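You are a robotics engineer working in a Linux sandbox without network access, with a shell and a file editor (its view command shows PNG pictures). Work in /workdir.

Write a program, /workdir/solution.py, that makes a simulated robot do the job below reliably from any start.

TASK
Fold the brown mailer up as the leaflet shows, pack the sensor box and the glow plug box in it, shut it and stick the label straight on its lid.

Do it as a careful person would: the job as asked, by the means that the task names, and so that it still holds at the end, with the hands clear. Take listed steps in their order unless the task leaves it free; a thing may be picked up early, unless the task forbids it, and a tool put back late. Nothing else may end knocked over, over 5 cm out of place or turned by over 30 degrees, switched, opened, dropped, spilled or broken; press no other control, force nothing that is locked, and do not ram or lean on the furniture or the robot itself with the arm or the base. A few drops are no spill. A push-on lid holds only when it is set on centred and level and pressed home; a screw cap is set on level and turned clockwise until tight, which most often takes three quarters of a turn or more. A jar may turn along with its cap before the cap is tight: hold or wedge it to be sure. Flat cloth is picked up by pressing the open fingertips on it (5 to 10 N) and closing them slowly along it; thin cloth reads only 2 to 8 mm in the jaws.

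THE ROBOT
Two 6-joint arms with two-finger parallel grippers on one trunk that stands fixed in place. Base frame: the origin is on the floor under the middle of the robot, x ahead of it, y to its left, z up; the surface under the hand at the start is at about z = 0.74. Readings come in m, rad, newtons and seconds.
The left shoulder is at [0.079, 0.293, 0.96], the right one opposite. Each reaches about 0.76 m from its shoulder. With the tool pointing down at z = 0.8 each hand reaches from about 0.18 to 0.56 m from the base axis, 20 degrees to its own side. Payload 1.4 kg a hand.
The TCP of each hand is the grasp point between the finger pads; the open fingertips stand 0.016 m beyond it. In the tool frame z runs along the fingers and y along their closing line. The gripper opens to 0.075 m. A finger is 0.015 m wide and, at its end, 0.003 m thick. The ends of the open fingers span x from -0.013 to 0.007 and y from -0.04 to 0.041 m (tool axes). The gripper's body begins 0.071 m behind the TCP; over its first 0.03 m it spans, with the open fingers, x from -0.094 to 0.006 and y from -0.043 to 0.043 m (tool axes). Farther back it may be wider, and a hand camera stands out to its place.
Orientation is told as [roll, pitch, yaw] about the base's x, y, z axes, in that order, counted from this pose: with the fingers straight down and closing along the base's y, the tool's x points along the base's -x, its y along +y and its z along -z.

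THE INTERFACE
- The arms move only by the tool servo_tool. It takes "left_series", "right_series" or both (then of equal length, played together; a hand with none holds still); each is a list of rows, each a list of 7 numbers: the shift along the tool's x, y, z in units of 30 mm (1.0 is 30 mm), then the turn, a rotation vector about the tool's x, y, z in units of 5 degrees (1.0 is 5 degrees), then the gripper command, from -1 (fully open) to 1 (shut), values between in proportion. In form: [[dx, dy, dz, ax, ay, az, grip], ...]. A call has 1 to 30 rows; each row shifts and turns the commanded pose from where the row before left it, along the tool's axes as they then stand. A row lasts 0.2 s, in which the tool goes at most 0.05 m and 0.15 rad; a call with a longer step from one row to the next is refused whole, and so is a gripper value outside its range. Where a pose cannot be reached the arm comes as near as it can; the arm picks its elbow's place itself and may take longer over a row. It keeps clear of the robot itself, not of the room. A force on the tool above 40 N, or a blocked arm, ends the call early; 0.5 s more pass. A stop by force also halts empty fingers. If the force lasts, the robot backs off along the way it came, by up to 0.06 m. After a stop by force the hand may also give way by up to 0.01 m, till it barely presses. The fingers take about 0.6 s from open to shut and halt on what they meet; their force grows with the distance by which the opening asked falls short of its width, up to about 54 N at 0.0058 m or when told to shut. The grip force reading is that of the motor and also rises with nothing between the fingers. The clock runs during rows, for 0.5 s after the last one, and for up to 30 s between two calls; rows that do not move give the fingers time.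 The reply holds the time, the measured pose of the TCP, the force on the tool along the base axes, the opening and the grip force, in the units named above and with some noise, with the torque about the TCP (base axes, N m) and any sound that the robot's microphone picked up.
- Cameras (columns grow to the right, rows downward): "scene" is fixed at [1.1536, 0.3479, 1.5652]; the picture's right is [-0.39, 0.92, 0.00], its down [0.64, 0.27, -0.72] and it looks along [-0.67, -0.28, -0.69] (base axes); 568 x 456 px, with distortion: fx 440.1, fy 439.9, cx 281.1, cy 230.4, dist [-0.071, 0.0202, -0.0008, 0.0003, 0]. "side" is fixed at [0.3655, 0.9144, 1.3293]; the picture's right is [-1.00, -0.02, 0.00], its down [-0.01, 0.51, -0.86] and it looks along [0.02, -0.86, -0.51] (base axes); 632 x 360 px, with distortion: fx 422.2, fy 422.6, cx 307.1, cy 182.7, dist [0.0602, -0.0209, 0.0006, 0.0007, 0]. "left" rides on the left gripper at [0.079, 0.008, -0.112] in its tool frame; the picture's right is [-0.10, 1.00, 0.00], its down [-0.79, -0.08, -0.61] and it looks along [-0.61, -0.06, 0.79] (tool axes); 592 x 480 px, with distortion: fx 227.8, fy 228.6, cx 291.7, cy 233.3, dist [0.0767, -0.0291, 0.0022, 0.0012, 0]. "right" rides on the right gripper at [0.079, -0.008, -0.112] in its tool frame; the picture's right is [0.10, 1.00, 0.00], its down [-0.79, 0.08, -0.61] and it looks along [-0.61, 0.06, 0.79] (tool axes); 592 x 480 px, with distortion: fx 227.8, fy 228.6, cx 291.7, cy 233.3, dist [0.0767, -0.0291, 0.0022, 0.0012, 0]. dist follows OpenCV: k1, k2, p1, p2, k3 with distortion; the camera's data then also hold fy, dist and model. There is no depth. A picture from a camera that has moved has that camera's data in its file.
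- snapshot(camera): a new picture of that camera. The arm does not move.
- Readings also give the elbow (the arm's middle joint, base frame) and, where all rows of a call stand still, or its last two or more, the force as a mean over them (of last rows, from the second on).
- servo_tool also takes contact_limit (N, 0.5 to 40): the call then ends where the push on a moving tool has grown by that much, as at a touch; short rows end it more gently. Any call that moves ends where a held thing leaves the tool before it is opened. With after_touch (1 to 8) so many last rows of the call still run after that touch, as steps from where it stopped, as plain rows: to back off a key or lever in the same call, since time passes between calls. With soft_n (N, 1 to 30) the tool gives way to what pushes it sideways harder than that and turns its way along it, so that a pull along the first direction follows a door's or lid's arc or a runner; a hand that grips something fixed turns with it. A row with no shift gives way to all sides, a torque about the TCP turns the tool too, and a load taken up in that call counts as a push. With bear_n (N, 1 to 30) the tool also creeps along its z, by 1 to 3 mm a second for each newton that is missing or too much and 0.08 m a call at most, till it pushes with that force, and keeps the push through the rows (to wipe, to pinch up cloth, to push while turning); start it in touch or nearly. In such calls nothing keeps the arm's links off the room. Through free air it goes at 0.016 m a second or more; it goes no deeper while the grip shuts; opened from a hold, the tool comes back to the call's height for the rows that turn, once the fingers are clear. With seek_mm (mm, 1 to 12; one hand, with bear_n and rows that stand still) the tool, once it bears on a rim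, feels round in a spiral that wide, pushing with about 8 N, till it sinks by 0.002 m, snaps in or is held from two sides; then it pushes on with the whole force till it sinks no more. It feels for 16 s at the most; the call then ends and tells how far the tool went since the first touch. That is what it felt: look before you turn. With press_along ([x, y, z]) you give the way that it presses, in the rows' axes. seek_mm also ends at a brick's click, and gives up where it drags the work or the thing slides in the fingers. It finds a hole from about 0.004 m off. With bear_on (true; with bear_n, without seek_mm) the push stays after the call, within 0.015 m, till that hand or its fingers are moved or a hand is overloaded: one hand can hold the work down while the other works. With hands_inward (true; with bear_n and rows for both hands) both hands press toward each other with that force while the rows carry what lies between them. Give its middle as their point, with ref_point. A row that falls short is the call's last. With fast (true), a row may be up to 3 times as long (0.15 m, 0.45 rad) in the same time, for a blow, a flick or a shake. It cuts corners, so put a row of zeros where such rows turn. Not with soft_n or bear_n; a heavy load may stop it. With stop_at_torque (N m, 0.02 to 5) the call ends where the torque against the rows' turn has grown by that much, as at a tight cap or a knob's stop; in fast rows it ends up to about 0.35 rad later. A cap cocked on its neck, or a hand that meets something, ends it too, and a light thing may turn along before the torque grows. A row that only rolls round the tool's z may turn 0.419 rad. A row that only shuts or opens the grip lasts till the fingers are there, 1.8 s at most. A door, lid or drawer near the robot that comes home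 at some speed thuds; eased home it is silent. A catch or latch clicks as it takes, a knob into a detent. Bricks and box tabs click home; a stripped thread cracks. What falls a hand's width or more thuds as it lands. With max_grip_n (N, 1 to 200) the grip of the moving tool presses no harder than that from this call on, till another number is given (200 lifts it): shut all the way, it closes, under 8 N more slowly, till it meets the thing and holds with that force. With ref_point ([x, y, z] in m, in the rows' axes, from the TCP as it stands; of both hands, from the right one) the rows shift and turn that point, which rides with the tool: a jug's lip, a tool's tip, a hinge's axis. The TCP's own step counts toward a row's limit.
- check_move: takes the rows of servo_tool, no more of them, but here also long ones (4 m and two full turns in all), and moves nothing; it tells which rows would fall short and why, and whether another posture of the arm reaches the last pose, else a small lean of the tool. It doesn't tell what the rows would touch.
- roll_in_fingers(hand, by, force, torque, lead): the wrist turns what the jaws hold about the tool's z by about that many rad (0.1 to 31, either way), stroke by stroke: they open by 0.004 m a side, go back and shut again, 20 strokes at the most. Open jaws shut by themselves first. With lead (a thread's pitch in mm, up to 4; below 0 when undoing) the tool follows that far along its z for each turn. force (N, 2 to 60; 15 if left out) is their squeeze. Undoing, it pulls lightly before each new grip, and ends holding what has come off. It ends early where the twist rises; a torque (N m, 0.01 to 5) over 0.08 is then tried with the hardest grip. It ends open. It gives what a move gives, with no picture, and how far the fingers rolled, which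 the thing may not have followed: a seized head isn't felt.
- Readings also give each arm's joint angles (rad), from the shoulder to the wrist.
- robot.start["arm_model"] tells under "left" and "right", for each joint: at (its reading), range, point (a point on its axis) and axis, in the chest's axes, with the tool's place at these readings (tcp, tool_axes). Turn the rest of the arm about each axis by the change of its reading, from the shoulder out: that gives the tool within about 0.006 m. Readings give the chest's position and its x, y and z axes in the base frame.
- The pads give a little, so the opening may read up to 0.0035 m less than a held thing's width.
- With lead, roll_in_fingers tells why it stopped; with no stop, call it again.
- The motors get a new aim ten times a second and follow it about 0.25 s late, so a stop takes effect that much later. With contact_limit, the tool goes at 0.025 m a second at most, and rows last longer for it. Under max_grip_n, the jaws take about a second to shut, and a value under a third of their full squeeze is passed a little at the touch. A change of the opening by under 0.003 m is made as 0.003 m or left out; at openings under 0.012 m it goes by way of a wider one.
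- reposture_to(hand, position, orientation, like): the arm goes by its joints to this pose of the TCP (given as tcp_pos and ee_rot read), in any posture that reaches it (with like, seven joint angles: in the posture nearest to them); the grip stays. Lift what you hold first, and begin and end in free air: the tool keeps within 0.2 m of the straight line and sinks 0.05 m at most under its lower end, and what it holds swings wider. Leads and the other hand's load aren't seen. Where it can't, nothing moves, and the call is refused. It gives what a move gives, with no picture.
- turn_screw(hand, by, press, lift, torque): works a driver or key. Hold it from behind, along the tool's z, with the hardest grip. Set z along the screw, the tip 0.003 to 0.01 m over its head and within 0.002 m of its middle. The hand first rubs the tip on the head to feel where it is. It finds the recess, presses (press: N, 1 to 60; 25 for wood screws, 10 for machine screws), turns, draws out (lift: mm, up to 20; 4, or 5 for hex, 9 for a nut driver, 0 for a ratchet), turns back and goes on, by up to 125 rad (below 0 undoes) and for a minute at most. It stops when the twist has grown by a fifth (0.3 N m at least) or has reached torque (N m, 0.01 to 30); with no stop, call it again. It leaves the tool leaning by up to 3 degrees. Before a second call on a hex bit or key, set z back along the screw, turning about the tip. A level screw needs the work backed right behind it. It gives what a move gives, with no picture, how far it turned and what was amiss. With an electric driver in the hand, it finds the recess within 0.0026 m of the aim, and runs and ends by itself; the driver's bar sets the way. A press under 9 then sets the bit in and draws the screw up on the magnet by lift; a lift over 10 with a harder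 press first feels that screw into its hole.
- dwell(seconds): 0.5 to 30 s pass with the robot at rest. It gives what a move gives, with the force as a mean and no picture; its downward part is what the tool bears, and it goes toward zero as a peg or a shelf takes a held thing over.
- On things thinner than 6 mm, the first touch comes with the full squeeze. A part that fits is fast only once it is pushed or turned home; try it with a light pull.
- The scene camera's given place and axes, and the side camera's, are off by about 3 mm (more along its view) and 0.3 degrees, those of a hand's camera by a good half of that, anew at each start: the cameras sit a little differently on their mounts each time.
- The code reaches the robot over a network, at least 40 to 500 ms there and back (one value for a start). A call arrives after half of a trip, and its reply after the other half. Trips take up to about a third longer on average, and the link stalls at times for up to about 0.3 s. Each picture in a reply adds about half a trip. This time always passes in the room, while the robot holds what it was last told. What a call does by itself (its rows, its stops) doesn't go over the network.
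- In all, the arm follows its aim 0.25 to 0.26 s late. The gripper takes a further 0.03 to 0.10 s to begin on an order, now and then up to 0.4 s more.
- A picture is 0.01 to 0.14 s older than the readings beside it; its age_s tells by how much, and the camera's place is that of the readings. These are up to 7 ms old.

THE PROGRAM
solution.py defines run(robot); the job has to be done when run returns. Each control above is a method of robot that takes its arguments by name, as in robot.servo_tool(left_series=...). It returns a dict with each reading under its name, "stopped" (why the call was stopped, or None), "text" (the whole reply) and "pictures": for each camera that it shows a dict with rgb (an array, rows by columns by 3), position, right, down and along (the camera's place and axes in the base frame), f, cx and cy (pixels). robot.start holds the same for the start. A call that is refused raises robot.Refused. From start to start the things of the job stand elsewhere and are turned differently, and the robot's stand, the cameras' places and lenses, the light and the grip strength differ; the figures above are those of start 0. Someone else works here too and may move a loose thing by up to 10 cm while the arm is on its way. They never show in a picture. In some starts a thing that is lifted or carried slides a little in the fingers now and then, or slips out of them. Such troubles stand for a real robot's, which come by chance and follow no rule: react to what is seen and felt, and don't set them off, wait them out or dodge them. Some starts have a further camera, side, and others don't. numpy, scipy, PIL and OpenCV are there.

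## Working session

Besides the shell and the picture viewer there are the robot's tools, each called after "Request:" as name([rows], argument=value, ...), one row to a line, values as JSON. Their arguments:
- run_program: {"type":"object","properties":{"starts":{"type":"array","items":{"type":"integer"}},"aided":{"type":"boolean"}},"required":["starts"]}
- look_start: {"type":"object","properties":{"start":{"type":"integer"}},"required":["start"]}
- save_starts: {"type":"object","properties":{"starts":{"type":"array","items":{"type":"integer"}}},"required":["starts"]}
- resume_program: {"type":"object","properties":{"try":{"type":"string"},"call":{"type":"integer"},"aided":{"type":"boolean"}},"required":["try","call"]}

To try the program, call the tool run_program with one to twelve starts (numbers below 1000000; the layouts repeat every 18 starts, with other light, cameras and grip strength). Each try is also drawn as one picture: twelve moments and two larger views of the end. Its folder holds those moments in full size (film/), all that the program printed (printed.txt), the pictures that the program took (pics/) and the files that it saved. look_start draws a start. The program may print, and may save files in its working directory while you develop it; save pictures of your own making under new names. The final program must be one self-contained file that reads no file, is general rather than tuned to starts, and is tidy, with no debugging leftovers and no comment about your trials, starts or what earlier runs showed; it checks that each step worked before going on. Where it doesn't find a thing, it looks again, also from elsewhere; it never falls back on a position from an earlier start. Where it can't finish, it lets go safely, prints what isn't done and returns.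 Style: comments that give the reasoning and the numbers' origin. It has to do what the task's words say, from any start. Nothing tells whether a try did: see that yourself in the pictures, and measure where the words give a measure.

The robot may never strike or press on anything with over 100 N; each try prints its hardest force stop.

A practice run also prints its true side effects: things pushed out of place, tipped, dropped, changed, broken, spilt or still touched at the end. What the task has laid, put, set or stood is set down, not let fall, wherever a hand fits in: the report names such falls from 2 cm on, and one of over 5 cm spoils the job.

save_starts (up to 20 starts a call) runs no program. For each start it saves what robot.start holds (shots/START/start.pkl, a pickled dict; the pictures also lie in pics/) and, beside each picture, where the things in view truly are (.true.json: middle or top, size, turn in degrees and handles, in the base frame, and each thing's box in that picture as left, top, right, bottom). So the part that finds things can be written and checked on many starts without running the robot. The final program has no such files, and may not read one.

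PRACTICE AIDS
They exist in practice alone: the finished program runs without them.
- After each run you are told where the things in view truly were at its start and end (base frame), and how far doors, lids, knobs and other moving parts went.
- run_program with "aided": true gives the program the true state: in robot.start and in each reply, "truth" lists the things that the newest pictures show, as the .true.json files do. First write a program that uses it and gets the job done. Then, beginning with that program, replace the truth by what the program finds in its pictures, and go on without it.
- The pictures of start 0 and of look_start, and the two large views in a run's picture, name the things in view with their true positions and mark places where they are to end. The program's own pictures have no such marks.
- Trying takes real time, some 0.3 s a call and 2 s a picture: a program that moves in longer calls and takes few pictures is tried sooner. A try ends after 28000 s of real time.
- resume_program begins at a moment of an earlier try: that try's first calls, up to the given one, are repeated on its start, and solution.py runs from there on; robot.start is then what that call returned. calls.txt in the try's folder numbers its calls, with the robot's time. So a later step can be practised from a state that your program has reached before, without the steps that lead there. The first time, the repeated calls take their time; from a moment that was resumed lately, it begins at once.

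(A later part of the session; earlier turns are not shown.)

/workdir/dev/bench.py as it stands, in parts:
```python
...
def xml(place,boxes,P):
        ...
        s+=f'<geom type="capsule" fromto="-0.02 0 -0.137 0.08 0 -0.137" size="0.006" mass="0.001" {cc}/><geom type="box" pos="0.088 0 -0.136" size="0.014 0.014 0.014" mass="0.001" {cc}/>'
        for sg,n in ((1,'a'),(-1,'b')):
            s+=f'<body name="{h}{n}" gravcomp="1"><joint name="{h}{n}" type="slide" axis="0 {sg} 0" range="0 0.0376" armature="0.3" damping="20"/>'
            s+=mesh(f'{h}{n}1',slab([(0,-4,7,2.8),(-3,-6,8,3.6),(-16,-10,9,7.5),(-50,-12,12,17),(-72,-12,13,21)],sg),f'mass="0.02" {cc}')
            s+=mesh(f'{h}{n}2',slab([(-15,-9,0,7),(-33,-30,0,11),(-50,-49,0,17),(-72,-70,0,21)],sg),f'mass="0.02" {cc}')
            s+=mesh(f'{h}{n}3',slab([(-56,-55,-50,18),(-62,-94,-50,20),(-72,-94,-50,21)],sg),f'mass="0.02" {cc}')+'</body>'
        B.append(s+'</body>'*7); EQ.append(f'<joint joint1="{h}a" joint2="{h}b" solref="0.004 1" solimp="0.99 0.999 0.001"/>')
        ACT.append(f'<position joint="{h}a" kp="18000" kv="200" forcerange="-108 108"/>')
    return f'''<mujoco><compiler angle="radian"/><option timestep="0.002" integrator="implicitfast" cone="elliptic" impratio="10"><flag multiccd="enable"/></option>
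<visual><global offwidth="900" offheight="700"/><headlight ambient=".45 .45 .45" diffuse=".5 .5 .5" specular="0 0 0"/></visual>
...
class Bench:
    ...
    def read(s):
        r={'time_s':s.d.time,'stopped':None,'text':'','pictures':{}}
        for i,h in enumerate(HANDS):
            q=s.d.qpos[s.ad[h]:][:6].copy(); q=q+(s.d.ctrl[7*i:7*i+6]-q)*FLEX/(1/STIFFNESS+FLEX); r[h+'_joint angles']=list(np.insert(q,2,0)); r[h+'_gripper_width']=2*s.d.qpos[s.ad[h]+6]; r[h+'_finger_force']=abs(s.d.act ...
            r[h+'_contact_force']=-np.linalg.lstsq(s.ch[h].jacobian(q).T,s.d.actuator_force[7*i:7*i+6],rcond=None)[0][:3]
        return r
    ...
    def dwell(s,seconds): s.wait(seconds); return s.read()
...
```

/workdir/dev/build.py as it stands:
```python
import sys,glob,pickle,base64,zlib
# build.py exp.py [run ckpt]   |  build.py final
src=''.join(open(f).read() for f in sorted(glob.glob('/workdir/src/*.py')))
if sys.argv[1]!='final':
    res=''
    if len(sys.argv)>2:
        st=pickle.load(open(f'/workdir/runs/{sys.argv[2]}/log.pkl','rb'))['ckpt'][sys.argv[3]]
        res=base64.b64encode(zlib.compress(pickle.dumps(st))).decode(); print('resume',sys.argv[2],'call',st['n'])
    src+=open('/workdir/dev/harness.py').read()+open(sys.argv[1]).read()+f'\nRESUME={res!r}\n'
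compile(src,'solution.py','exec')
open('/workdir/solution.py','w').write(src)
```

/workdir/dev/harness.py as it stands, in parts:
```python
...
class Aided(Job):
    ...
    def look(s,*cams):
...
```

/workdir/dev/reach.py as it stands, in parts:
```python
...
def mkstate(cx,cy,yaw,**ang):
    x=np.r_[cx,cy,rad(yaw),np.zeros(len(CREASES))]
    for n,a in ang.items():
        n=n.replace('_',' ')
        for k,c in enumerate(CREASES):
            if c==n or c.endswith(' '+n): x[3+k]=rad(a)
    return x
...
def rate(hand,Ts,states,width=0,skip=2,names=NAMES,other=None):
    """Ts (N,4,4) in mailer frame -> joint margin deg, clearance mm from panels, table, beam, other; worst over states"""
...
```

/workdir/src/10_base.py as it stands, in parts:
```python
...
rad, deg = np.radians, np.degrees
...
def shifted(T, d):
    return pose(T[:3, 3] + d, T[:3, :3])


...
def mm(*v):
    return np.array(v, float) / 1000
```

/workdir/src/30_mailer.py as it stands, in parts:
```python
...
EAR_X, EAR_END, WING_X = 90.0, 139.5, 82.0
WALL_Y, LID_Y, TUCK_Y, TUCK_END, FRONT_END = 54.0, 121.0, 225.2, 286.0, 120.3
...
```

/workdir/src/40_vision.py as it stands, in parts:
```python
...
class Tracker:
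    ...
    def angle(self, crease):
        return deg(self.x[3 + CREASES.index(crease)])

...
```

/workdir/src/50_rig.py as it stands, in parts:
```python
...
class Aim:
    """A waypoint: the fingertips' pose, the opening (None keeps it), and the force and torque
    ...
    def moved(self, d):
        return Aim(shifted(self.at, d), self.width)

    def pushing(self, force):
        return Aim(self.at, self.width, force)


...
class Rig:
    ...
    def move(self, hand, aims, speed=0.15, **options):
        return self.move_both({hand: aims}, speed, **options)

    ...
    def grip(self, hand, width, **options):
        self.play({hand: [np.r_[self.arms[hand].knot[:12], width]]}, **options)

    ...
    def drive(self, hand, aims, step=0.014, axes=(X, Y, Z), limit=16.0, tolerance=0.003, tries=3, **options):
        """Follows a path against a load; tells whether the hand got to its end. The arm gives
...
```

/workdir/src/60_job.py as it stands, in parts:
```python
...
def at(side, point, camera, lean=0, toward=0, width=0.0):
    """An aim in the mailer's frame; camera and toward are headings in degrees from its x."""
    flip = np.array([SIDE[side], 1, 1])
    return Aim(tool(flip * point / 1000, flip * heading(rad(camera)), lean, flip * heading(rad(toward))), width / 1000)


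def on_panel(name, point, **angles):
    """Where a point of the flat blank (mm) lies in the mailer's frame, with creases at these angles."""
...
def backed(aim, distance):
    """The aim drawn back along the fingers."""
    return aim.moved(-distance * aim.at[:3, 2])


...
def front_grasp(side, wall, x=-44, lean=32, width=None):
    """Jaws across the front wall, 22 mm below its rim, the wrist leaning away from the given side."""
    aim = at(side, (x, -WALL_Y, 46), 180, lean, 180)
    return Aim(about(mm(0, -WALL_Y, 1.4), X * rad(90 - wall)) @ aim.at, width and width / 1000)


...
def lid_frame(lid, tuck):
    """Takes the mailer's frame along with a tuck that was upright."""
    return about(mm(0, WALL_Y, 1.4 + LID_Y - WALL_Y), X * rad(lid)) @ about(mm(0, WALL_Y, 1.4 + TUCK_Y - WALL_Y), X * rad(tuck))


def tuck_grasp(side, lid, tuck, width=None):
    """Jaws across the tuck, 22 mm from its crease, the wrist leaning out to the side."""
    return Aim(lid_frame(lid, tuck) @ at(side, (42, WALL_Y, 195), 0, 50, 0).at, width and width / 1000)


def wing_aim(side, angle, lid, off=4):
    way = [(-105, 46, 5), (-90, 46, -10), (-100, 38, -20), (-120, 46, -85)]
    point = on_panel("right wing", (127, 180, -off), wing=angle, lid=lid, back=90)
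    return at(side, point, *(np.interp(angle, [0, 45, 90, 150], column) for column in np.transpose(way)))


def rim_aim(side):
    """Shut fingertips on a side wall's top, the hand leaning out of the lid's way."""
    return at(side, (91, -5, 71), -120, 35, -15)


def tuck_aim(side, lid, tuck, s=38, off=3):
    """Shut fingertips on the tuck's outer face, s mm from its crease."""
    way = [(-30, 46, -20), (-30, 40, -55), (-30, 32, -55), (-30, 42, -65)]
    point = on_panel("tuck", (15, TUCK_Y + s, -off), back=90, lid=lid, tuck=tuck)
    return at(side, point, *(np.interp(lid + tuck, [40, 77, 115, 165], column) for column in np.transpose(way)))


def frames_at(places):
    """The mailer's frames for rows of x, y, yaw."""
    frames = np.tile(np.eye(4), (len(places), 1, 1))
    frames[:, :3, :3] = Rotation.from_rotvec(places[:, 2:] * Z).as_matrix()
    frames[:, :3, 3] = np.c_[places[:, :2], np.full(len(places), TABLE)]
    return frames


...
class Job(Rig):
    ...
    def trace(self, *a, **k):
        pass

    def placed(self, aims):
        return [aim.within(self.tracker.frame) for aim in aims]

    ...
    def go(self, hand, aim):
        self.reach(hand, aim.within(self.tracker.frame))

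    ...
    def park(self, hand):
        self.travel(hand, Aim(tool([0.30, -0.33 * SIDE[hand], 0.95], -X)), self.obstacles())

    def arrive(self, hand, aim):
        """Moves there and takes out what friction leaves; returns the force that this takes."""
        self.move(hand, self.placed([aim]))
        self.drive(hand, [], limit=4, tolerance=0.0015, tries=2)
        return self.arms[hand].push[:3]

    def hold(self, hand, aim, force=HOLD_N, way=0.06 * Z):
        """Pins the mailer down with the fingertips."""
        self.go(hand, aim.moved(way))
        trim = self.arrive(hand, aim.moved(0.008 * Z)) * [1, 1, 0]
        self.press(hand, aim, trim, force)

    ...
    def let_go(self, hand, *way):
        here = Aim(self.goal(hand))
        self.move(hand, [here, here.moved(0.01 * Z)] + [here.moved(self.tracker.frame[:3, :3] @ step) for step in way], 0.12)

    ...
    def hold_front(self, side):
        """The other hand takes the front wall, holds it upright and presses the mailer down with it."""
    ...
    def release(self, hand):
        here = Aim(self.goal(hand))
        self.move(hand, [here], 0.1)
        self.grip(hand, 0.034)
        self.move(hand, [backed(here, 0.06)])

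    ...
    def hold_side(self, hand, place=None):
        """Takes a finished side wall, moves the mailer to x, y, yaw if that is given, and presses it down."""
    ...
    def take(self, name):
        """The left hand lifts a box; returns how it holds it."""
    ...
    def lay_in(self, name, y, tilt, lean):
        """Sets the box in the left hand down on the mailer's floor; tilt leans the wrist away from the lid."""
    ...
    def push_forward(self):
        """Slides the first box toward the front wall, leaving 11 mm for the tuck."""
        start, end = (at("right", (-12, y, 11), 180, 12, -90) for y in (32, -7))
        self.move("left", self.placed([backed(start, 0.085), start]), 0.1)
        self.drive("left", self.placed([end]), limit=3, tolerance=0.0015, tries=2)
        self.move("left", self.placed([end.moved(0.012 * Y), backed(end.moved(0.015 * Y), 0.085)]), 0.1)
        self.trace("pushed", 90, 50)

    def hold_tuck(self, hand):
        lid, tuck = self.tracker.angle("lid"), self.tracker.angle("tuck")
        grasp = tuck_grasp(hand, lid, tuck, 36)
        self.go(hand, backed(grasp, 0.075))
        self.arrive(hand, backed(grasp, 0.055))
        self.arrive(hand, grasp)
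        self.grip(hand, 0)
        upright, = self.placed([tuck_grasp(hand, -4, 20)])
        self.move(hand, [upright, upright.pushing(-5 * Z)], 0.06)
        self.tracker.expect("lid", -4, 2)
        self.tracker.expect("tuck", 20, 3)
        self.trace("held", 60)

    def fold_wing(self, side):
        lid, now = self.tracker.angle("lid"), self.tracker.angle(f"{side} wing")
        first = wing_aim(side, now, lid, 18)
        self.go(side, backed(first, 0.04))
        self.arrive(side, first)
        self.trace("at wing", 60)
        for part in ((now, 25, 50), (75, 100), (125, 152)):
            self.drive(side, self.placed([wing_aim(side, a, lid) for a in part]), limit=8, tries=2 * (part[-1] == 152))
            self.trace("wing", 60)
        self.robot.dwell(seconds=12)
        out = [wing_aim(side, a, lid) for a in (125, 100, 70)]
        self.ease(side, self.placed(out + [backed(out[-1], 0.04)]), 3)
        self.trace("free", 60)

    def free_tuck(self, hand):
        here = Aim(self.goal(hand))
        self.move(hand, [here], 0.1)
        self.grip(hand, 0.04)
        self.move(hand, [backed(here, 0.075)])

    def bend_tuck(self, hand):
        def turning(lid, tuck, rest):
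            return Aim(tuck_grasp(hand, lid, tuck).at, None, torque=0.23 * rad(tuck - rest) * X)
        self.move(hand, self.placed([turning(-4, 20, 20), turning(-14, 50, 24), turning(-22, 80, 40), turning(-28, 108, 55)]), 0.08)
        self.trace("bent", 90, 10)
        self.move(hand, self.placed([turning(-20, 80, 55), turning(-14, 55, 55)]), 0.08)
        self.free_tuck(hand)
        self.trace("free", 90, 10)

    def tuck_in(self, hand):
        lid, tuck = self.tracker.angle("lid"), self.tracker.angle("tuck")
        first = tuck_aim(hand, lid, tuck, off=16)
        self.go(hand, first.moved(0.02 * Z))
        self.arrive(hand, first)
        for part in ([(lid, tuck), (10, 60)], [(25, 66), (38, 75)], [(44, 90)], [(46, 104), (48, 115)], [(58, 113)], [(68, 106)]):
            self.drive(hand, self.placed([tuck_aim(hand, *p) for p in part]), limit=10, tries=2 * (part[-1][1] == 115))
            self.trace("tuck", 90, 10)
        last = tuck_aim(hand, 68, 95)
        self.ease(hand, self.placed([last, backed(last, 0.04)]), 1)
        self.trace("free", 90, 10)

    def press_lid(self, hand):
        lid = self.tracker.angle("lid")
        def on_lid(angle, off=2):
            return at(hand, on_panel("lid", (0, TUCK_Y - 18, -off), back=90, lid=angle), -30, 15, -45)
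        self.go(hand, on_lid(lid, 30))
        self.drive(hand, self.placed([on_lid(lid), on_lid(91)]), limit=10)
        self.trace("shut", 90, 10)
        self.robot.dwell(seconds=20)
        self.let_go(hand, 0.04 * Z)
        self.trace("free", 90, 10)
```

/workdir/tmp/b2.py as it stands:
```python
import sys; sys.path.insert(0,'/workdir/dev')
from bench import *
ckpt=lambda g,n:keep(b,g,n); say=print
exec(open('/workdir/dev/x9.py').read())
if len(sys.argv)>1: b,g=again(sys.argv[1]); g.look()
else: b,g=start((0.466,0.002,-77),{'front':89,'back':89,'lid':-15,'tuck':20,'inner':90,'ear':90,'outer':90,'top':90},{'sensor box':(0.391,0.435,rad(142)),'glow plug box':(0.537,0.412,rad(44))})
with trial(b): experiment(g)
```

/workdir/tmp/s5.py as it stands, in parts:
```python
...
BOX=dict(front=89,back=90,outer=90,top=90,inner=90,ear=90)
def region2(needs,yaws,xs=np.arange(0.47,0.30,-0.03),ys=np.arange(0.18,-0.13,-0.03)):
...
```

View /workdir/tmp/a.png

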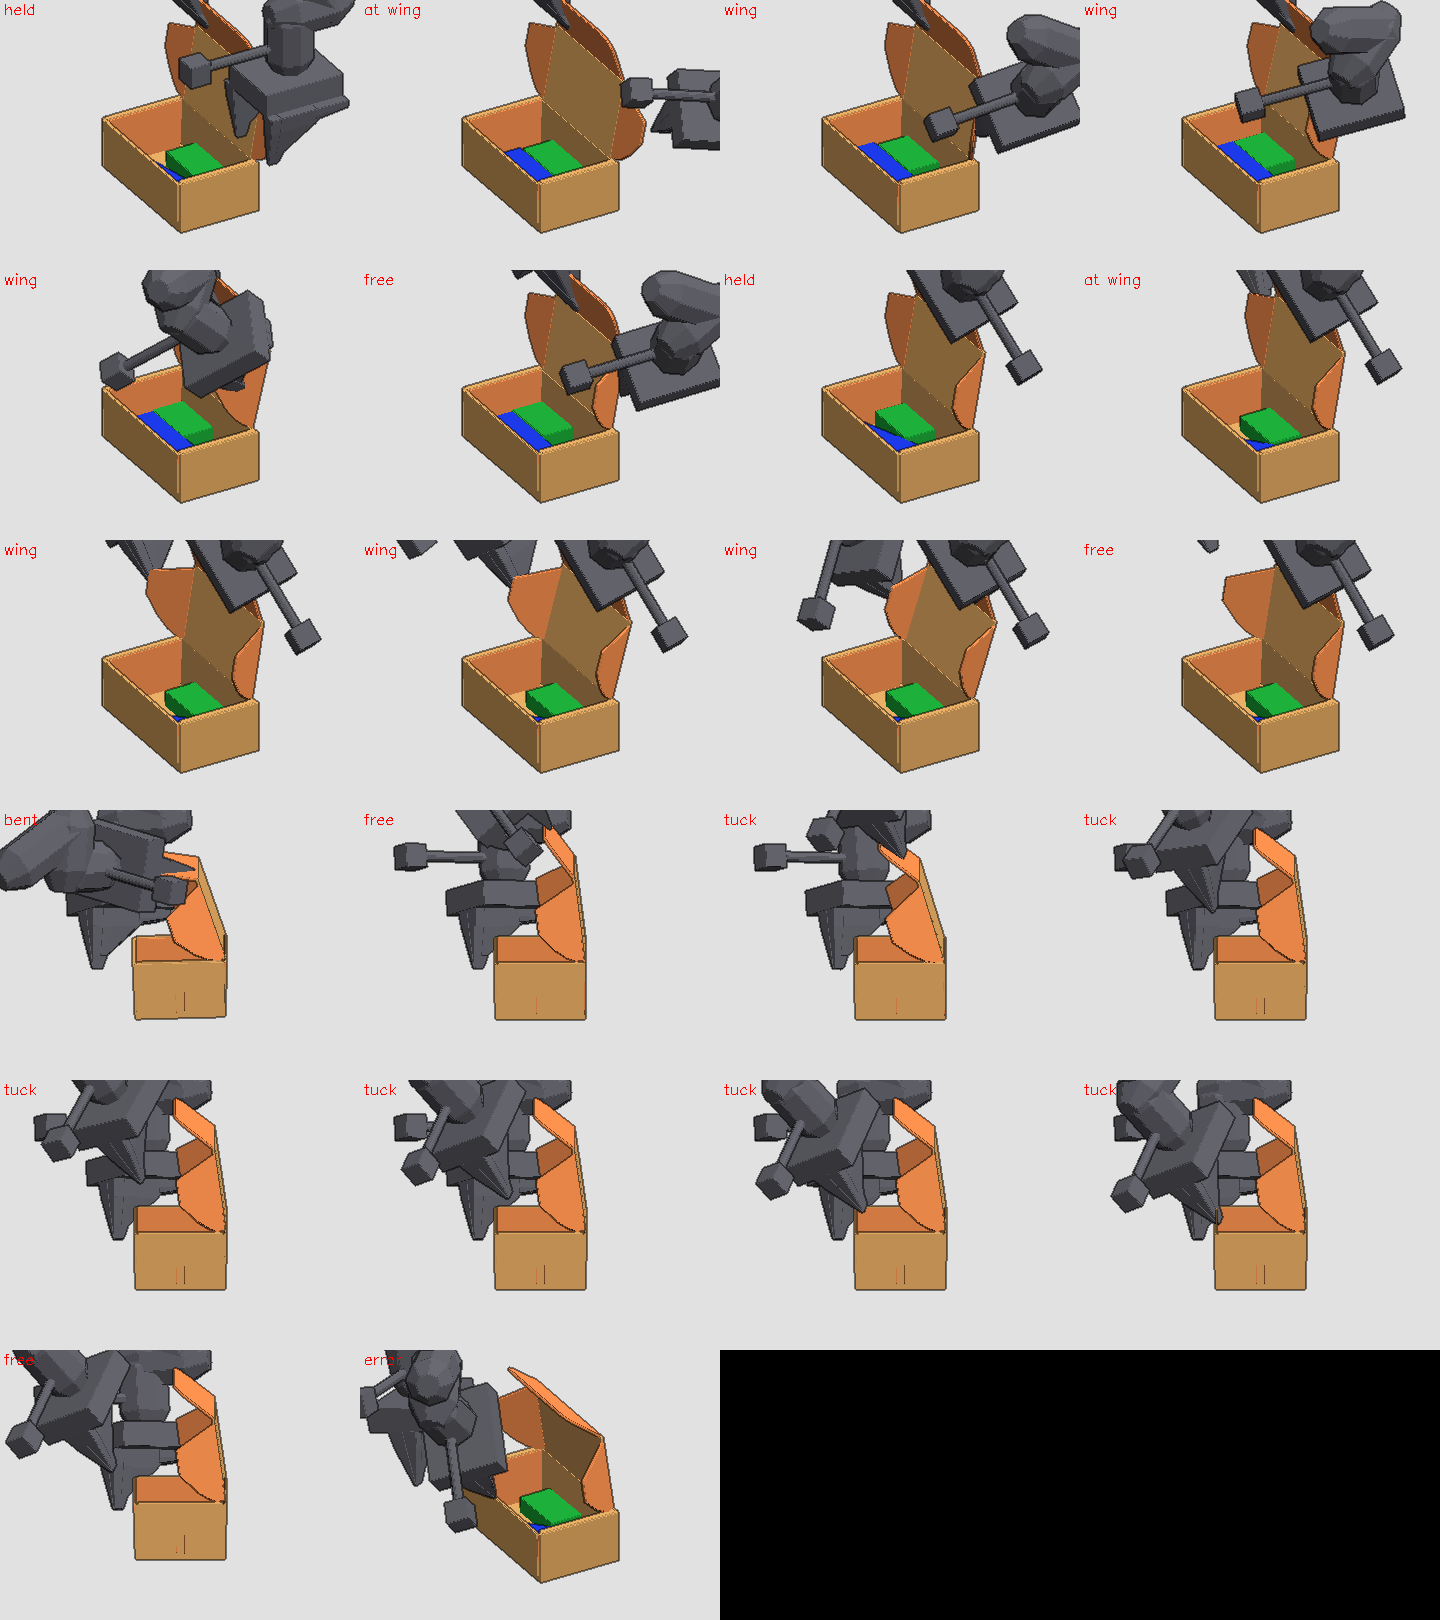

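```bash
cd /workdir && python3 - <<'E'
s=open('src/60_job.py').read()
old=s[s.index("def wing_aim"):s.index("def rim_aim")]
s=s.replace(old,'''def wing_aim(side, lid, x, ahead, width, swing=0):
    """Jaws across the lid's plane, the front fingertip at x and so many mm ahead of that plane."""
    aim = at(side, (x, WALL_Y - ahead, 124), 180 + swing, 54, swing, width)
    across = aim.at[:3, 1] * np.sign(aim.at[1, 1])
    return Aim(lid_frame(lid, 0) @ shifted(aim.at, across * width / 2000), aim.width)


WING = [(127, 16, 56), (120, 36, 58), (102, 46, 60), (80, 44, 58), (60, 38, 50), (46, 32, 42)]


''')
old=s[s.index("    def hold_tuck"):s.index("    def free_tuck")]
s=s.replace(old,'''    def hold_tuck(self, hand):
        lid, tuck = self.tracker.angle("lid"), self.tracker.angle("tuck")
        grasp = tuck_grasp(hand, lid, tuck, 36)
        self.go(hand, backed(grasp, 0.075))
        self.arrive(hand, backed(grasp, 0.055))
        self.arrive(hand, grasp)
        self.grip(hand, 0)
        self.trace("held", 60)

    def fold_wing(self, side, swing=-10):
        lid, now = self.tracker.angle("lid"), rad(self.tracker.angle(f"{side} wing"))
        first = wing_aim(side, lid, WING_X + 46 * np.cos(now), 46 * np.sin(now) - 20, 56, swing)
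        self.go(side, backed(first, 0.035))
        self.arrive(side, first)
        self.trace("at wing", 60)
        for part in (WING[:2], WING[2:4], WING[4:]):
            self.drive(side, self.placed([wing_aim(side, lid, *p, swing) for p in part]), limit=8, tries=2 * (part[-1] == WING[-1]))
            self.trace("wing", 60)
        self.move(side, self.placed([wing_aim(side, lid, 46, 21, 23, swing)]), 0.05)
        self.trace("pinched", 60)
        self.robot.dwell(seconds=8)
        self.move(side, self.placed([wing_aim(side, lid, *p, swing) for p in ((52, 40, 50), (80, 42, 56), (115, 36, 56))]), 0.1)
        self.trace("free", 60)

''')
s=s.replace("[turning(-4, 20, 20), turning(-14, 50, 24)","[turning(-14, 50, 24)")
open('src/60_job.py','w').write(s)
E
cat > tmp/s6.py <<'E'
import sys; sys.path.insert(0,'/workdir/tmp')
from s5 import *
A=dict(lid=-14,tuck=20)
for sw in (0,-12,-24):
    print(sw); region2([('right',wing_aim('right',-14,*p,sw),A) for p in [(128,-20,56)]+WING[1::2]]+[('right',backed(wing_aim('right',-14,128,-20,56,sw),0.035),A),('left',front_grasp('right',89),A)],(-45,-60,-75,-90,-105))
E
python3 tmp/s6.py
```

```text
0
     -45          -60          -75          -90          -105         
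0.47 ...........  ...........  ...........  ...........  .........30  
0.44 ...........  ...........  ...........  ...........  .........33  
0.41 ...........  ...........  ...........  .....12....  .........35  
0.38 ...........  ...........  ...........  .....0430..  .........47  
0.35 ...........  ...........  ...........  ......3630.  .........48  
0.32 ...........  ...........  ..031......  ......26630  .........49  
-12
     -45          -60          -75          -90          -105         
0.47 ...........  ...........  ...........  ........0..  ...........  
0.44 ...........  ...........  ...........  ........12.  ...........  
0.41 ...........  ...........  ...........  ........152  ...........  
0.38 ...........  ...........  .....21....  ........155  ...........  
0.35 ...........  ...........  .....1430..  ........157  ...........  
0.32 ...........  ...........  .....03741.  ........059  ...........  
-24
     -45          -60          -75          -90          -105         
0.47 ...........  ...........  ...........  ...........  ...........  
0.44 ...........  ...........  .......0...  ...........  ...........  
0.41 ...........  ...........  ........22.  ...........  ...........  
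0.38 ...........  ...........  ........263  ...........  ...........  
0.35 ...........  .....22....  ........266  ..........0  ...........  
0.32 ...........  ...........  ........158  ..........0  ...........  
```

```bash
cd /workdir && cat > tmp/s6.py <<'E'
import sys; sys.path.insert(0,'/workdir/tmp')
from s5 import *
def wing_aim(side, lid, x, ahead, width, swing, lean, z=122):
    aim = at(side, (x, WALL_Y - ahead, z), swing, lean, swing, width)
    across = aim.at[:3, 1] * np.sign(aim.at[1, 1])
    return Aim(lid_frame(lid, 0) @ shifted(aim.at, across * width / 2000), aim.width)
A=dict(lid=-14,tuck=20)
for lean in (60,70):
  for sw in (0,-12):
    print(lean,sw,[rate('right',wing_aim('right',-14,*p,sw,lean).at[None],[mkstate(0.4,0,-90,**BOX,**A)],width=p[2]/1000,skip=5,names=['tuck','right outer'])[0,:3].round() for p in [(46,32,42),(46,21,23)]])
    region2([('right',wing_aim('right',-14,*p,sw,lean),A) for p in [(128,-20,56)]+WING[1::2]]+[('right',backed(wing_aim('right',-14,128,-20,56,sw,lean),0.035),A),('left',front_grasp('right',89),A)],(-60,-75,-90,-105,-120))
E
python3 tmp/s6.py
```

```text
60 0 [array([28., -7., 98.]), array([28., -8., 97.])]
     -60          -75          -90          -105         -120         
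0.47 ...........  ...........  ...........  5899999972.  ..136899999  
0.44 ...........  ...........  ...........  58999999951  ..146999999  
0.41 ...........  ...........  999973.....  58999999973  ..247999999  
0.38 ...........  ...........  99999840...  59999999995  ..258999999  
0.35 ...........  ...........  999999840..  59999999996  .0369999999  
0.32 ...........  .320.......  999999963..  59999999996  .0479999999  
60 -12 [array([ 35.,  -4., 106.]), array([ 35.,  -5., 106.])]
     -60          -75          -90          -105         -120         
0.47 ...........  ...........  9999997....  58999999999  ..136899999  
0.44 ...........  ...........  999999995..  58999999999  ..146999999  
0.41 ...........  ...........  99999999840  58999999999  ..247999999  
0.38 ...........  ..8630.....  99999999973  59999999999  ..258999999  
0.35 ...........  99999741...  99999999995  59999999999  .0369999999  
0.32 ...........  888888851..  99999999996  59999999999  .0444444444  
70 0 [array([19., -1., 71.]), array([19., -2., 70.])]
     -60          -75          -90          -105         -120         
0.47 ...........  ...........  ...........  5899998882.  ..136899998  
0.44 ...........  ...........  99985......  5899998885.  ..146999988  
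0.41 ...........  ...........  999885.....  58999988860  ..247999988  
0.38 ...........  ...........  9998884....  59999988871  ..258999888  
0.35 ...........  ...........  99988871...  59999988861  .0368778888  
0.32 ...........  8851.......  99998884...  5999998884.  .0465445685  
70 -12 [array([28.,  5., 79.]), array([28.,  2., 78.])]
     -60          -75          -90          -105         -120         
0.47 ...........  ...........  999999992..  58999999999  ..136899999  
0.44 ...........  ...........  9999999971.  58999999999  ..146999999  
0.41 ...........  ...........  9999999994.  58999999999  ..247999999  
0.38 ...........  999994.....  99999999961  59999999999  ..258877899  
0.35 ...........  9999995....  99999999983  59999999999  .0365444568  
0.32 ...........  88888883...  99999999984  59999999999  .0332111233  
```

```bash
cd /workdir && python3 - <<'E'
s=open('src/60_job.py').read()
s=s.replace("aim = at(side, (x, WALL_Y - ahead, 124), 180 + swing, 54, swing, width)","aim = at(side, (x, WALL_Y - ahead, 123), swing, 70, swing, width)").replace("side, swing=-10)","side, swing=-13)")
open('src/60_job.py','w').write(s)
E
cat > dev/x9.py <<'E'
def experiment(g):
    g.hold_front('left'); g.fold_wing('left'); g.release('right'); g.look()
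    g.hold_front('right'); g.fold_wing('right'); g.look(); ckpt(g,'wings')
    g.hold_tuck('right'); g.bend_tuck('right'); g.release('left'); g.look(); ckpt(g,'bent')
E
cat > tmp/f.sh <<'E'
sed 's/LFE=[0-9]* LBE=[0-9]*//;s/LO=[0-9]* LT=[0-9]* LI=[0-9]* RFE=[0-9]* RBE=[0-9]*//;s/RO=[0-9]* RT=[0-9]* RI=[0-9]*//;s/up -*0 tilt 0 //;s/  */ /g' | grep -v 'box \['
E
python3 tmp/b2.py packed 2>&1| sh tmp/f.sh; python3 -c "
import cv2;i=cv2.imread('/workdir/tmp/a.png');cv2.imwrite('/workdir/tmp/a.png',cv2.resize(i,None,fx=.7,fy=.7,interpolation=cv2.INTER_AREA))"
```

```text
at wing t=94 (403,19,-91) front=89 back=88 lid=-16 tuck=20 | front/Ra:36 front/Rb:36 
wing t=98 (402,19,-90) up 2 tilt 2 front=91 back=91 lid=-9 tuck=20 LW=29 | front/Ra:36 front/Rb:36 L_wing/Lb:1 
wing t=102 (402,16,-91) front=89 back=91 lid=-11 tuck=20 LW=87 | front/Ra:36 front/Rb:37 L_wing/Lb:3 
wing t=105 (404,9,-93) front=89 back=89 lid=-13 tuck=20 LW=126 | front/Ra:32 front/Rb:37 lid/La:1 L_wing/Lb:4 
pinched t=105 (402,8,-92) front=89 back=90 lid=-15 tuck=20 LW=140 | front/Ra:35 front/Rb:36 lid/La:5 L_wing/Lb:6 
free t=115 (397,-1,-93) front=90 back=89 lid=-15 tuck=20 LW=76 | front/Ra:29 front/Rb:36 
at wing t=133 (396,14,-90) front=89 back=89 lid=-15 tuck=20 LW=75 | front/La:37 front/Lb:35 
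wing t=138 (395,15,-90) up 1 tilt 2 front=91 back=91 lid=-9 tuck=20 LW=75 RW=31 | front/La:37 front/Lb:35 R_wing/Ra:1 
wing t=142 (395,18,-89) front=89 back=91 lid=-13 tuck=20 LW=75 RW=89 | front/La:37 front/Lb:36 R_wing/Ra:3 
wing t=144 (396,22,-88) front=89 back=88 lid=-13 tuck=20 LW=75 RW=130 | front/La:37 front/Lb:32 lid/Rb:1 R_wing/Ra:3 
pinched t=145 (395,23,-89) front=89 back=90 lid=-15 tuck=20 LW=75 RW=146 | front/La:36 front/Lb:34 lid/Rb:5 R_wing/Ra:6 
free t=155 (390,27,-89) front=90 back=89 lid=-15 tuck=20 LW=75 RW=81 | front/La:36 front/Lb:35 
held t=163 (378,33,-90) front=91 back=86 lid=-15 tuck=23 LW=75 RW=81 | front/La:34 front/Lb:32 tuck/Ra:36 tuck/Rb:35 L_inner/La:2 
bent t=167 (388,40,-86) front=91 back=82 lid=-7 tuck=96 LW=75 RW=82 | front/La:38 front/Lb:36 tuck/Ra:38 tuck/Rb:38 R_wing/Ra:6 L_inner/La:2 
free t=172 (377,38,-90) front=91 back=87 lid=-15 tuck=49 LW=75 RW=81 | front/La:38 front/Lb:36 L_inner/La:6 
30s calls 69
```

View /workdir/tmp/a.png

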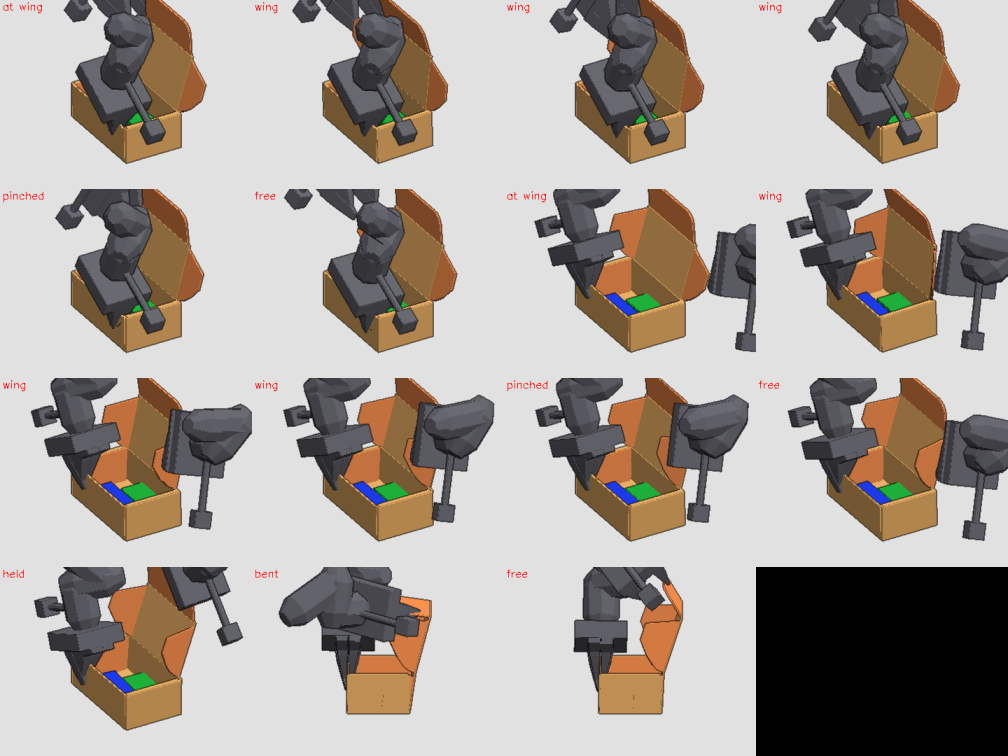

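```bash
cd /workdir && sed -i 's/impratio="10"/impratio="10" noslip_iterations="3"/' dev/bench.py && sed -i 's/wing_aim(side, lid, 46, 21, 23, swing)/wing_aim(side, lid, 46, 17, 18, swing)/' src/60_job.py && cat > dev/x9.py <<'E'
def experiment(g):
    g.hold_front('right'); g.hold_tuck('right'); g.bend_tuck('right'); g.look('right'); g.fold_wing('right'); g.release('left'); g.look()
    g.hold_front('left'); g.fold_wing('left'); g.release('right'); g.look(); ckpt(g,'wings')
    g.hold('left',rim_aim('left'),20,mm(-25,0,35))
    g.tuck_in('right'); g.look('right'); g.press_lid('right'); g.let_go('left',mm(-25,0,35)); g.look(); ckpt(g,'shut')
E
python3 tmp/b2.py packed 2>&1| sh tmp/f.sh | sed 's/front\/..:[0-9]* //g'; python3 -c "
import cv2;i=cv2.imread('/workdir/tmp/a.png')[-810:];cv2.imwrite('/workdir/tmp/a.png',cv2.resize(i,None,fx=.8,fy=.8,interpolation=cv2.INTER_AREA))"
```

```text
held t=93 (405,20,-90) front=89 back=90 lid=-15 tuck=19 | tuck/Ra:6 tuck/Rb:9 
bent t=96 (407,21,-89) front=89 back=84 lid=-10 tuck=98 | tuck/Ra:34 tuck/Rb:33 
free t=101 (407,20,-90) front=88 back=89 lid=-15 tuck=50 | 
at wing t=108 (407,20,-90) front=88 back=89 lid=-15 tuck=50 | 
wing t=113 (407,20,-90) up 2 tilt 3 front=91 back=91 lid=-8 tuck=50 RW=32 | R_wing/Ra:1 
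wing t=116 (407,20,-90) up 1 tilt 2 front=90 back=91 lid=-12 tuck=50 RW=95 | R_wing/Ra:3 
wing t=119 (410,23,-88) front=89 back=90 lid=-15 tuck=50 RW=134 | lid/Rb:1 R_wing/Ra:4 
pinched t=120 (409,22,-89) front=88 back=91 lid=-15 tuck=49 RW=159 | lid/Rb:7 R_wing/Ra:7 
free t=130 (409,23,-89) front=88 back=88 lid=-16 tuck=49 RW=90 | 
at wing t=146 (408,22,-90) front=90 back=88 lid=-15 tuck=49 RW=90 | 
wing t=151 (408,22,-90) up 1 tilt 2 front=91 back=91 lid=-8 tuck=49 LW=30 RW=90 | L_wing/Lb:1 
wing t=154 (408,21,-90) front=90 back=91 lid=-11 tuck=49 LW=95 RW=90 | L_wing/Lb:3 
wing t=157 (411,19,-91) front=90 back=91 lid=-13 tuck=49 LW=137 RW=90 | lid/La:1 L_wing/Lb:4 
pinched t=158 (410,19,-91) front=90 back=91 lid=-15 tuck=49 LW=162 RW=90 | lid/La:5 L_wing/La:1 L_wing/Lb:6 
free t=168 (409,19,-90) front=90 back=88 lid=-16 tuck=49 LW=91 RW=90 | 
tuck t=192 (409,21,-90) front=90 back=91 lid=13 tuck=53 LW=91 RW=90 | tuck/Ra:0 L_top/La:14 L_top/Lb:4 
tuck t=197 (409,21,-90) front=90 back=91 lid=42 tuck=62 LW=91 RW=90 | tuck/Ra:1 tuck/Rb:1 L_top/La:14 L_top/Lb:4 
tuck t=199 (409,21,-90) front=90 back=88 lid=54 tuck=69 LW=91 RW=90 | tuck/Ra:1 tuck/Rb:2 L_top/La:14 L_top/Lb:4 
tuck t=202 (411,20,-88) front=90 back=83 lid=65 tuck=86 LW=91 RW=90 | tuck/Ra:0 tuck/Rb:5 L_top/La:14 L_top/Lb:5 
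tuck t=203 (412,20,-88) front=90 back=83 lid=75 tuck=81 LW=91 RW=90 | tuck/Rb:5 L_top/La:14 L_top/Lb:4 
tuck t=204 (413,20,-87) front=91 back=83 lid=82 tuck=73 LW=91 RW=90 | tuck/Ra:1 tuck/Rb:5 L_top/La:14 L_top/Lb:5 
free t=206 (413,20,-87) front=90 back=91 lid=57 tuck=55 LW=91 RW=90 | tuck/Ra:0 L_top/La:14 L_top/Lb:4 
shut t=217 (413,20,-87) front=91 back=91 lid=87 tuck=45 LW=91 RW=90 | lid/Ra:5 lid/Rb:2 L_top/La:14 L_top/Lb:5 
free t=238 (413,20,-87) front=90 back=91 lid=62 tuck=49 LW=91 RW=90 | lid/Ra:0 L_top/La:14 L_top/Lb:4 
41s calls 107
```

View /workdir/tmp/a.png

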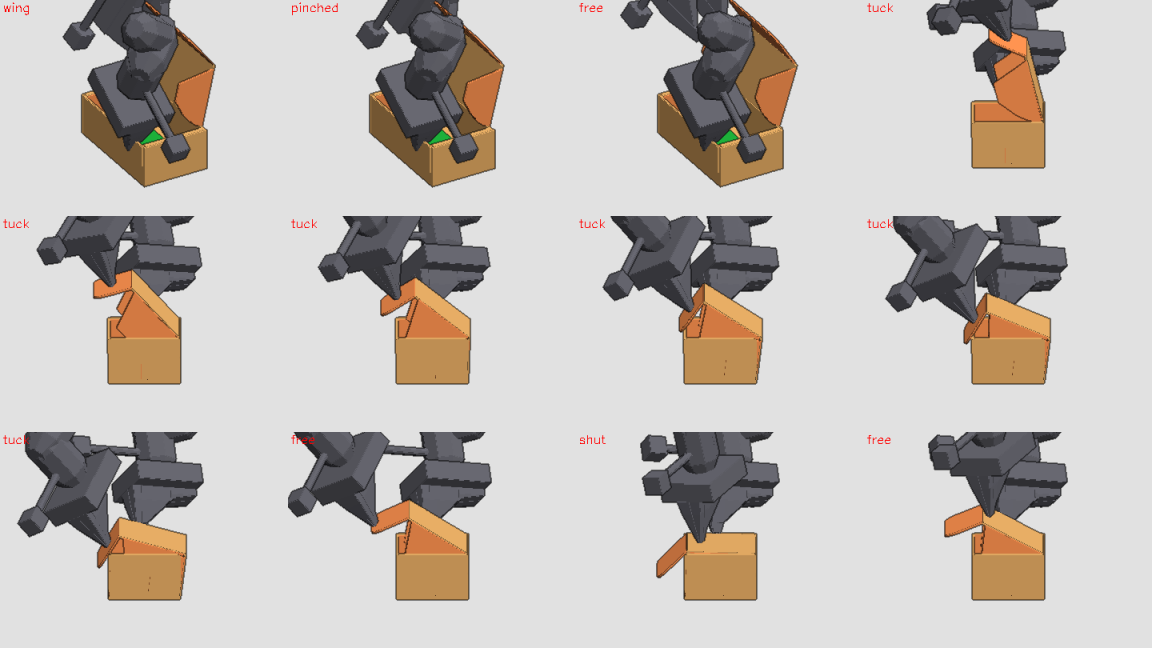

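```bash
cd /workdir && python3 - <<'E'
s=open('src/60_job.py').read()
old=s[s.index("def tuck_aim"):s.index("def frames_at")]
s=s.replace(old,'''def jaw_aim(side, point, slope, width):
    """Open jaws one behind the other with the front fingertip at a point; the hand turns with the tuck's slope."""
    lean, toward = (np.interp(slope, [35, 77, 120, 160], way) for way in ([48, 38, 42, 56], [-5, -45, -70, -78]))
    aim = at(side, point, 0, lean, toward, width)
    return aim.moved(aim.at[:3, 1] * np.sign(aim.at[1, 1]) * width / 2000)


def tuck_aim(side, lid, tuck, off=3):
    return jaw_aim(side, on_panel("tuck", (15, TUCK_END - 8, -off), back=90, lid=lid, tuck=tuck), lid + tuck, 74)


''')
old=s[s.index("    def tuck_in"):s.index("    def press_lid")]
s=s.replace(old,'''    def tuck_in(self, hand):
        lid, tuck = self.tracker.angle("lid"), self.tracker.angle("tuck")
        first = tuck_aim(hand, lid, tuck, off=16)
        self.go(hand, first.moved(0.02 * Z))
        self.arrive(hand, first)
        self.trace("at tuck", 90, 3)
        for part in ([(lid, tuck), (lid + 15, tuck + 4), (25, 60)], [(42, 66), (50, 77)], [(50, 91)], [(47, 104), (45, 115)]):
            self.drive(hand, self.placed([tuck_aim(hand, *p) for p in part]), limit=10, tries=2 * (part[-1][1] == 115))
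            self.trace("tuck", 90, 3)
        push = self.arms[hand].push[:3]
        for z, width in ((86, 60), (82, 40), (82, 24)):
            self.move(hand, [aim.pushing(push) for aim in self.placed([jaw_aim(hand, np.array([15, -43, z]), 160, width)])], 0.05)
            self.trace("pinch", 90, 3)
        last = jaw_aim(hand, np.array([15, -62, 88]), 160, 30)
        self.move(hand, self.placed([last, last.moved(0.04 * Z)]), 0.08)
        self.trace("free", 90, 3)

''')
s=s.replace('self.trace("shut", 90, 10)','self.trace("shut", 90, 3)')
open('src/60_job.py','w').write(s)
E
cat > dev/x9.py <<'E'
def experiment(g):
    g.hold('left',rim_aim('left'),20,mm(-25,0,35))
    g.tuck_in('right'); g.look('right'); g.press_lid('right'); g.let_go('left',mm(-25,0,35)); g.look(); ckpt(g,'shut')
E
python3 tmp/b2.py wings 2>&1| sh tmp/f.sh | sed 's/L_top\/..:[0-9]* //g'; python3 -c "
import cv2;i=cv2.imread('/workdir/tmp/a.png')[-810:];cv2.imwrite('/workdir/tmp/a.png',cv2.resize(i,None,fx=.8,fy=.8,interpolation=cv2.INTER_AREA))"
```

```text
at tuck t=184 (409,20,-90) front=90 back=89 lid=-15 tuck=49 LW=91 RW=90 | 
tuck t=194 (409,21,-90) front=90 back=91 lid=26 tuck=56 LW=91 RW=90 | tuck/Ra:1 
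tuck t=199 (409,20,-90) front=90 back=91 lid=54 tuck=67 LW=91 RW=90 | tuck/Ra:2 
tuck t=200 (409,20,-90) front=90 back=90 lid=57 tuck=78 LW=91 RW=90 | tuck/Ra:2 
tuck t=203 (411,20,-89) front=90 back=83 lid=60 tuck=96 LW=91 RW=90 | tuck/Ra:4 
pinch t=204 (411,20,-88) front=90 back=83 lid=64 tuck=97 LW=91 RW=90 | tuck/Ra:4 
pinch t=205 (412,20,-88) front=88 back=83 lid=69 tuck=95 LW=91 RW=90 | lid/Rb:3 tuck/Ra:4 
pinch t=206 (413,20,-88) front=84 back=83 lid=77 tuck=90 LW=91 RW=90 | lid/Rb:4 tuck/Ra:6 
free t=207 (413,20,-87) front=88 back=90 lid=47 tuck=58 LW=91 RW=90 | tuck/Ra:1 
shut t=220 (412,20,-88) front=91 back=91 lid=87 tuck=49 LW=91 RW=90 | lid/Ra:3 lid/Rb:1 
free t=241 (411,21,-88) front=90 back=91 lid=62 tuck=51 LW=91 RW=90 | lid/Ra:1 
15s calls 44
```

View /workdir/tmp/a.png

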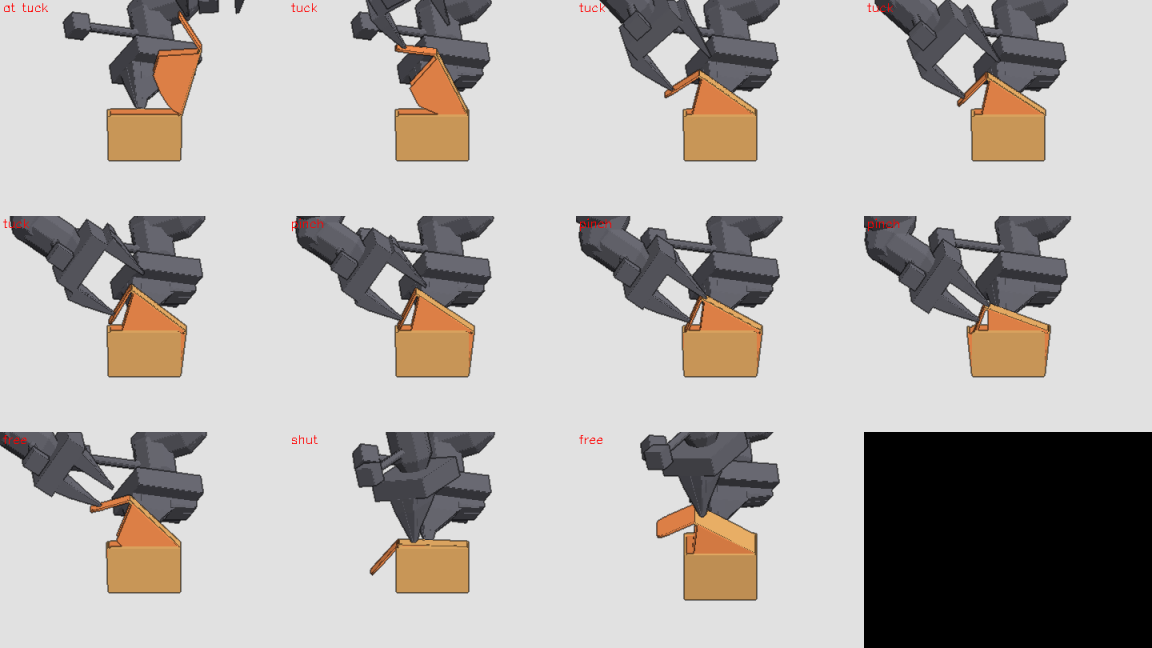

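```bash
cd /workdir && python3 - <<'E'
s=open('src/60_job.py').read()
old=s[s.index("def jaw_aim"):s.index("def frames_at")]
s=s.replace(old,'''def jaw_aim(side, point, lean, width, finger=1, toward=-78):
    """Open jaws one behind the other, with the front fingertip (1) or the hind one (-1) at a point."""
    aim = at(side, np.array(point), 0, lean, toward, width)
    return aim.moved(aim.at[:3, 1] * np.sign(aim.at[1, 1]) * finger * width / 2000)


def tuck_aim(side, lid, tuck, off=3):
    """The front fingertip on the tuck near its edge; the hand turns with the tuck's slope."""
    lean, toward = (np.interp(lid + tuck, [35, 77, 120, 157], way) for way in ([48, 38, 42, 56], [-5, -45, -70, -78]))
    return jaw_aim(side, on_panel("tuck", (15, TUCK_END - 6, -off), back=90, lid=lid, tuck=tuck), lean, 74, 1, toward)


''')
old=s[s.index("    def tuck_in"):s.index("    def press_lid")]
s=s.replace(old,'''    def tuck_in(self, hand):
        lid, tuck = self.tracker.angle("lid"), self.tracker.angle("tuck")
        first = tuck_aim(hand, lid, tuck, off=16)
        self.go(hand, first.moved(0.02 * Z))
        self.arrive(hand, first)
        self.trace("at tuck", 90, 3)
        for part in ([(lid, tuck), (lid + 15, tuck + 4), (25, 60)], [(40, 67), (45, 80)], [(44, 94)], [(41, 107), (40, 118)]):
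            self.drive(hand, self.placed([tuck_aim(hand, *p) for p in part]), limit=10, tries=2 * (part[-1][1] == 118))
            self.trace("tuck", 90, 3)
        push = self.arms[hand].push[:3]
        for y, z, width in ((-38, 86, 62), (-41, 83, 40), (-42, 83, 26)):
            self.move(hand, [aim.pushing(push) for aim in self.placed([jaw_aim(hand, (15, y, z), 56, width)])], 0.05)
            self.trace("pinch", 90, 3)
        for y, z, lean, width, force in ((-27, 100, 20, 40, 2), (-32, 72, 12, 44, 8)):
            self.move(hand, self.placed([jaw_aim(hand, (15, y, z), lean, width, -1).pushing(-force * Z)]), 0.05)
            self.trace("shut", 90, 3)
        self.robot.dwell(seconds=28)
        self.let_go(hand, 0.05 * Z)
        self.trace("free", 90, 3)

''')
open('src/60_job.py','w').write(s)
E
cat > dev/x9.py <<'E'
def experiment(g):
    g.hold('left',rim_aim('left'),20,mm(-25,0,35))
    g.tuck_in('right'); g.let_go('left',mm(-25,0,35)); g.look(); ckpt(g,'shut')
E
python3 tmp/b2.py wings 2>&1| sh tmp/f.sh | sed 's/L_top\/..:[0-9]* //g'
cat > dev/x9.py <<'E'
def experiment(g):
    g.film=('scene',); g.show=('pinched','bent','wing')
    g.look('scene','left'); g.hold_side('left',np.array([0.405,0.02,rad(-90)])); g.release('left'); g.park('left'); g.look()
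    n='glow plug box'; g.lay_in(n,2,8,g.take(n)); g.push_forward(); g.look('left')
    n='sensor box'; g.lay_in(n,24,17,g.take(n)); g.look('left'); ckpt(g,'packed')
    g.hold_front('right'); g.hold_tuck('right'); g.bend_tuck('right'); g.look('scene','right'); g.fold_wing('right'); g.release('left'); g.look()
    g.hold_front('left'); g.fold_wing('left'); g.release('right'); g.look(); ckpt(g,'wings')
E
python3 dev/build.py dev/x9.py 043_start1 end
```

```text
at tuck t=184 (409,20,-90) front=90 back=89 lid=-15 tuck=49 LW=91 RW=90 | 
tuck t=194 (409,21,-90) front=90 back=91 lid=26 tuck=56 LW=91 RW=90 | tuck/Ra:1 
tuck t=199 (409,20,-90) front=90 back=91 lid=49 tuck=71 LW=91 RW=90 | tuck/Ra:2 
tuck t=200 (409,20,-90) front=90 back=87 lid=54 tuck=80 LW=91 RW=90 | tuck/Ra:3 
tuck t=202 (410,20,-89) front=90 back=83 lid=55 tuck=100 LW=91 RW=90 | tuck/Ra:4 
pinch t=203 (411,20,-89) front=90 back=83 lid=63 tuck=102 LW=91 RW=90 | tuck/Ra:4 
pinch t=204 (412,20,-88) front=90 back=83 lid=69 tuck=98 LW=91 RW=90 | lid/Rb:3 tuck/Ra:5 
pinch t=205 (412,20,-88) front=84 back=83 lid=77 tuck=91 LW=91 RW=90 | lid/Rb:3 tuck/Ra:5 
shut t=208 (412,20,-88) front=83 back=83 lid=73 tuck=89 LW=91 RW=90 | lid/Rb:3 
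shut t=209 (412,20,-88) front=88 back=91 lid=92 tuck=87 LW=91 RW=90 | lid/Rb:5 
free t=239 (412,20,-88) front=88 back=91 lid=92 tuck=87 LW=91 RW=90 | 
15s calls 33
resume 043_start1 call 472
```

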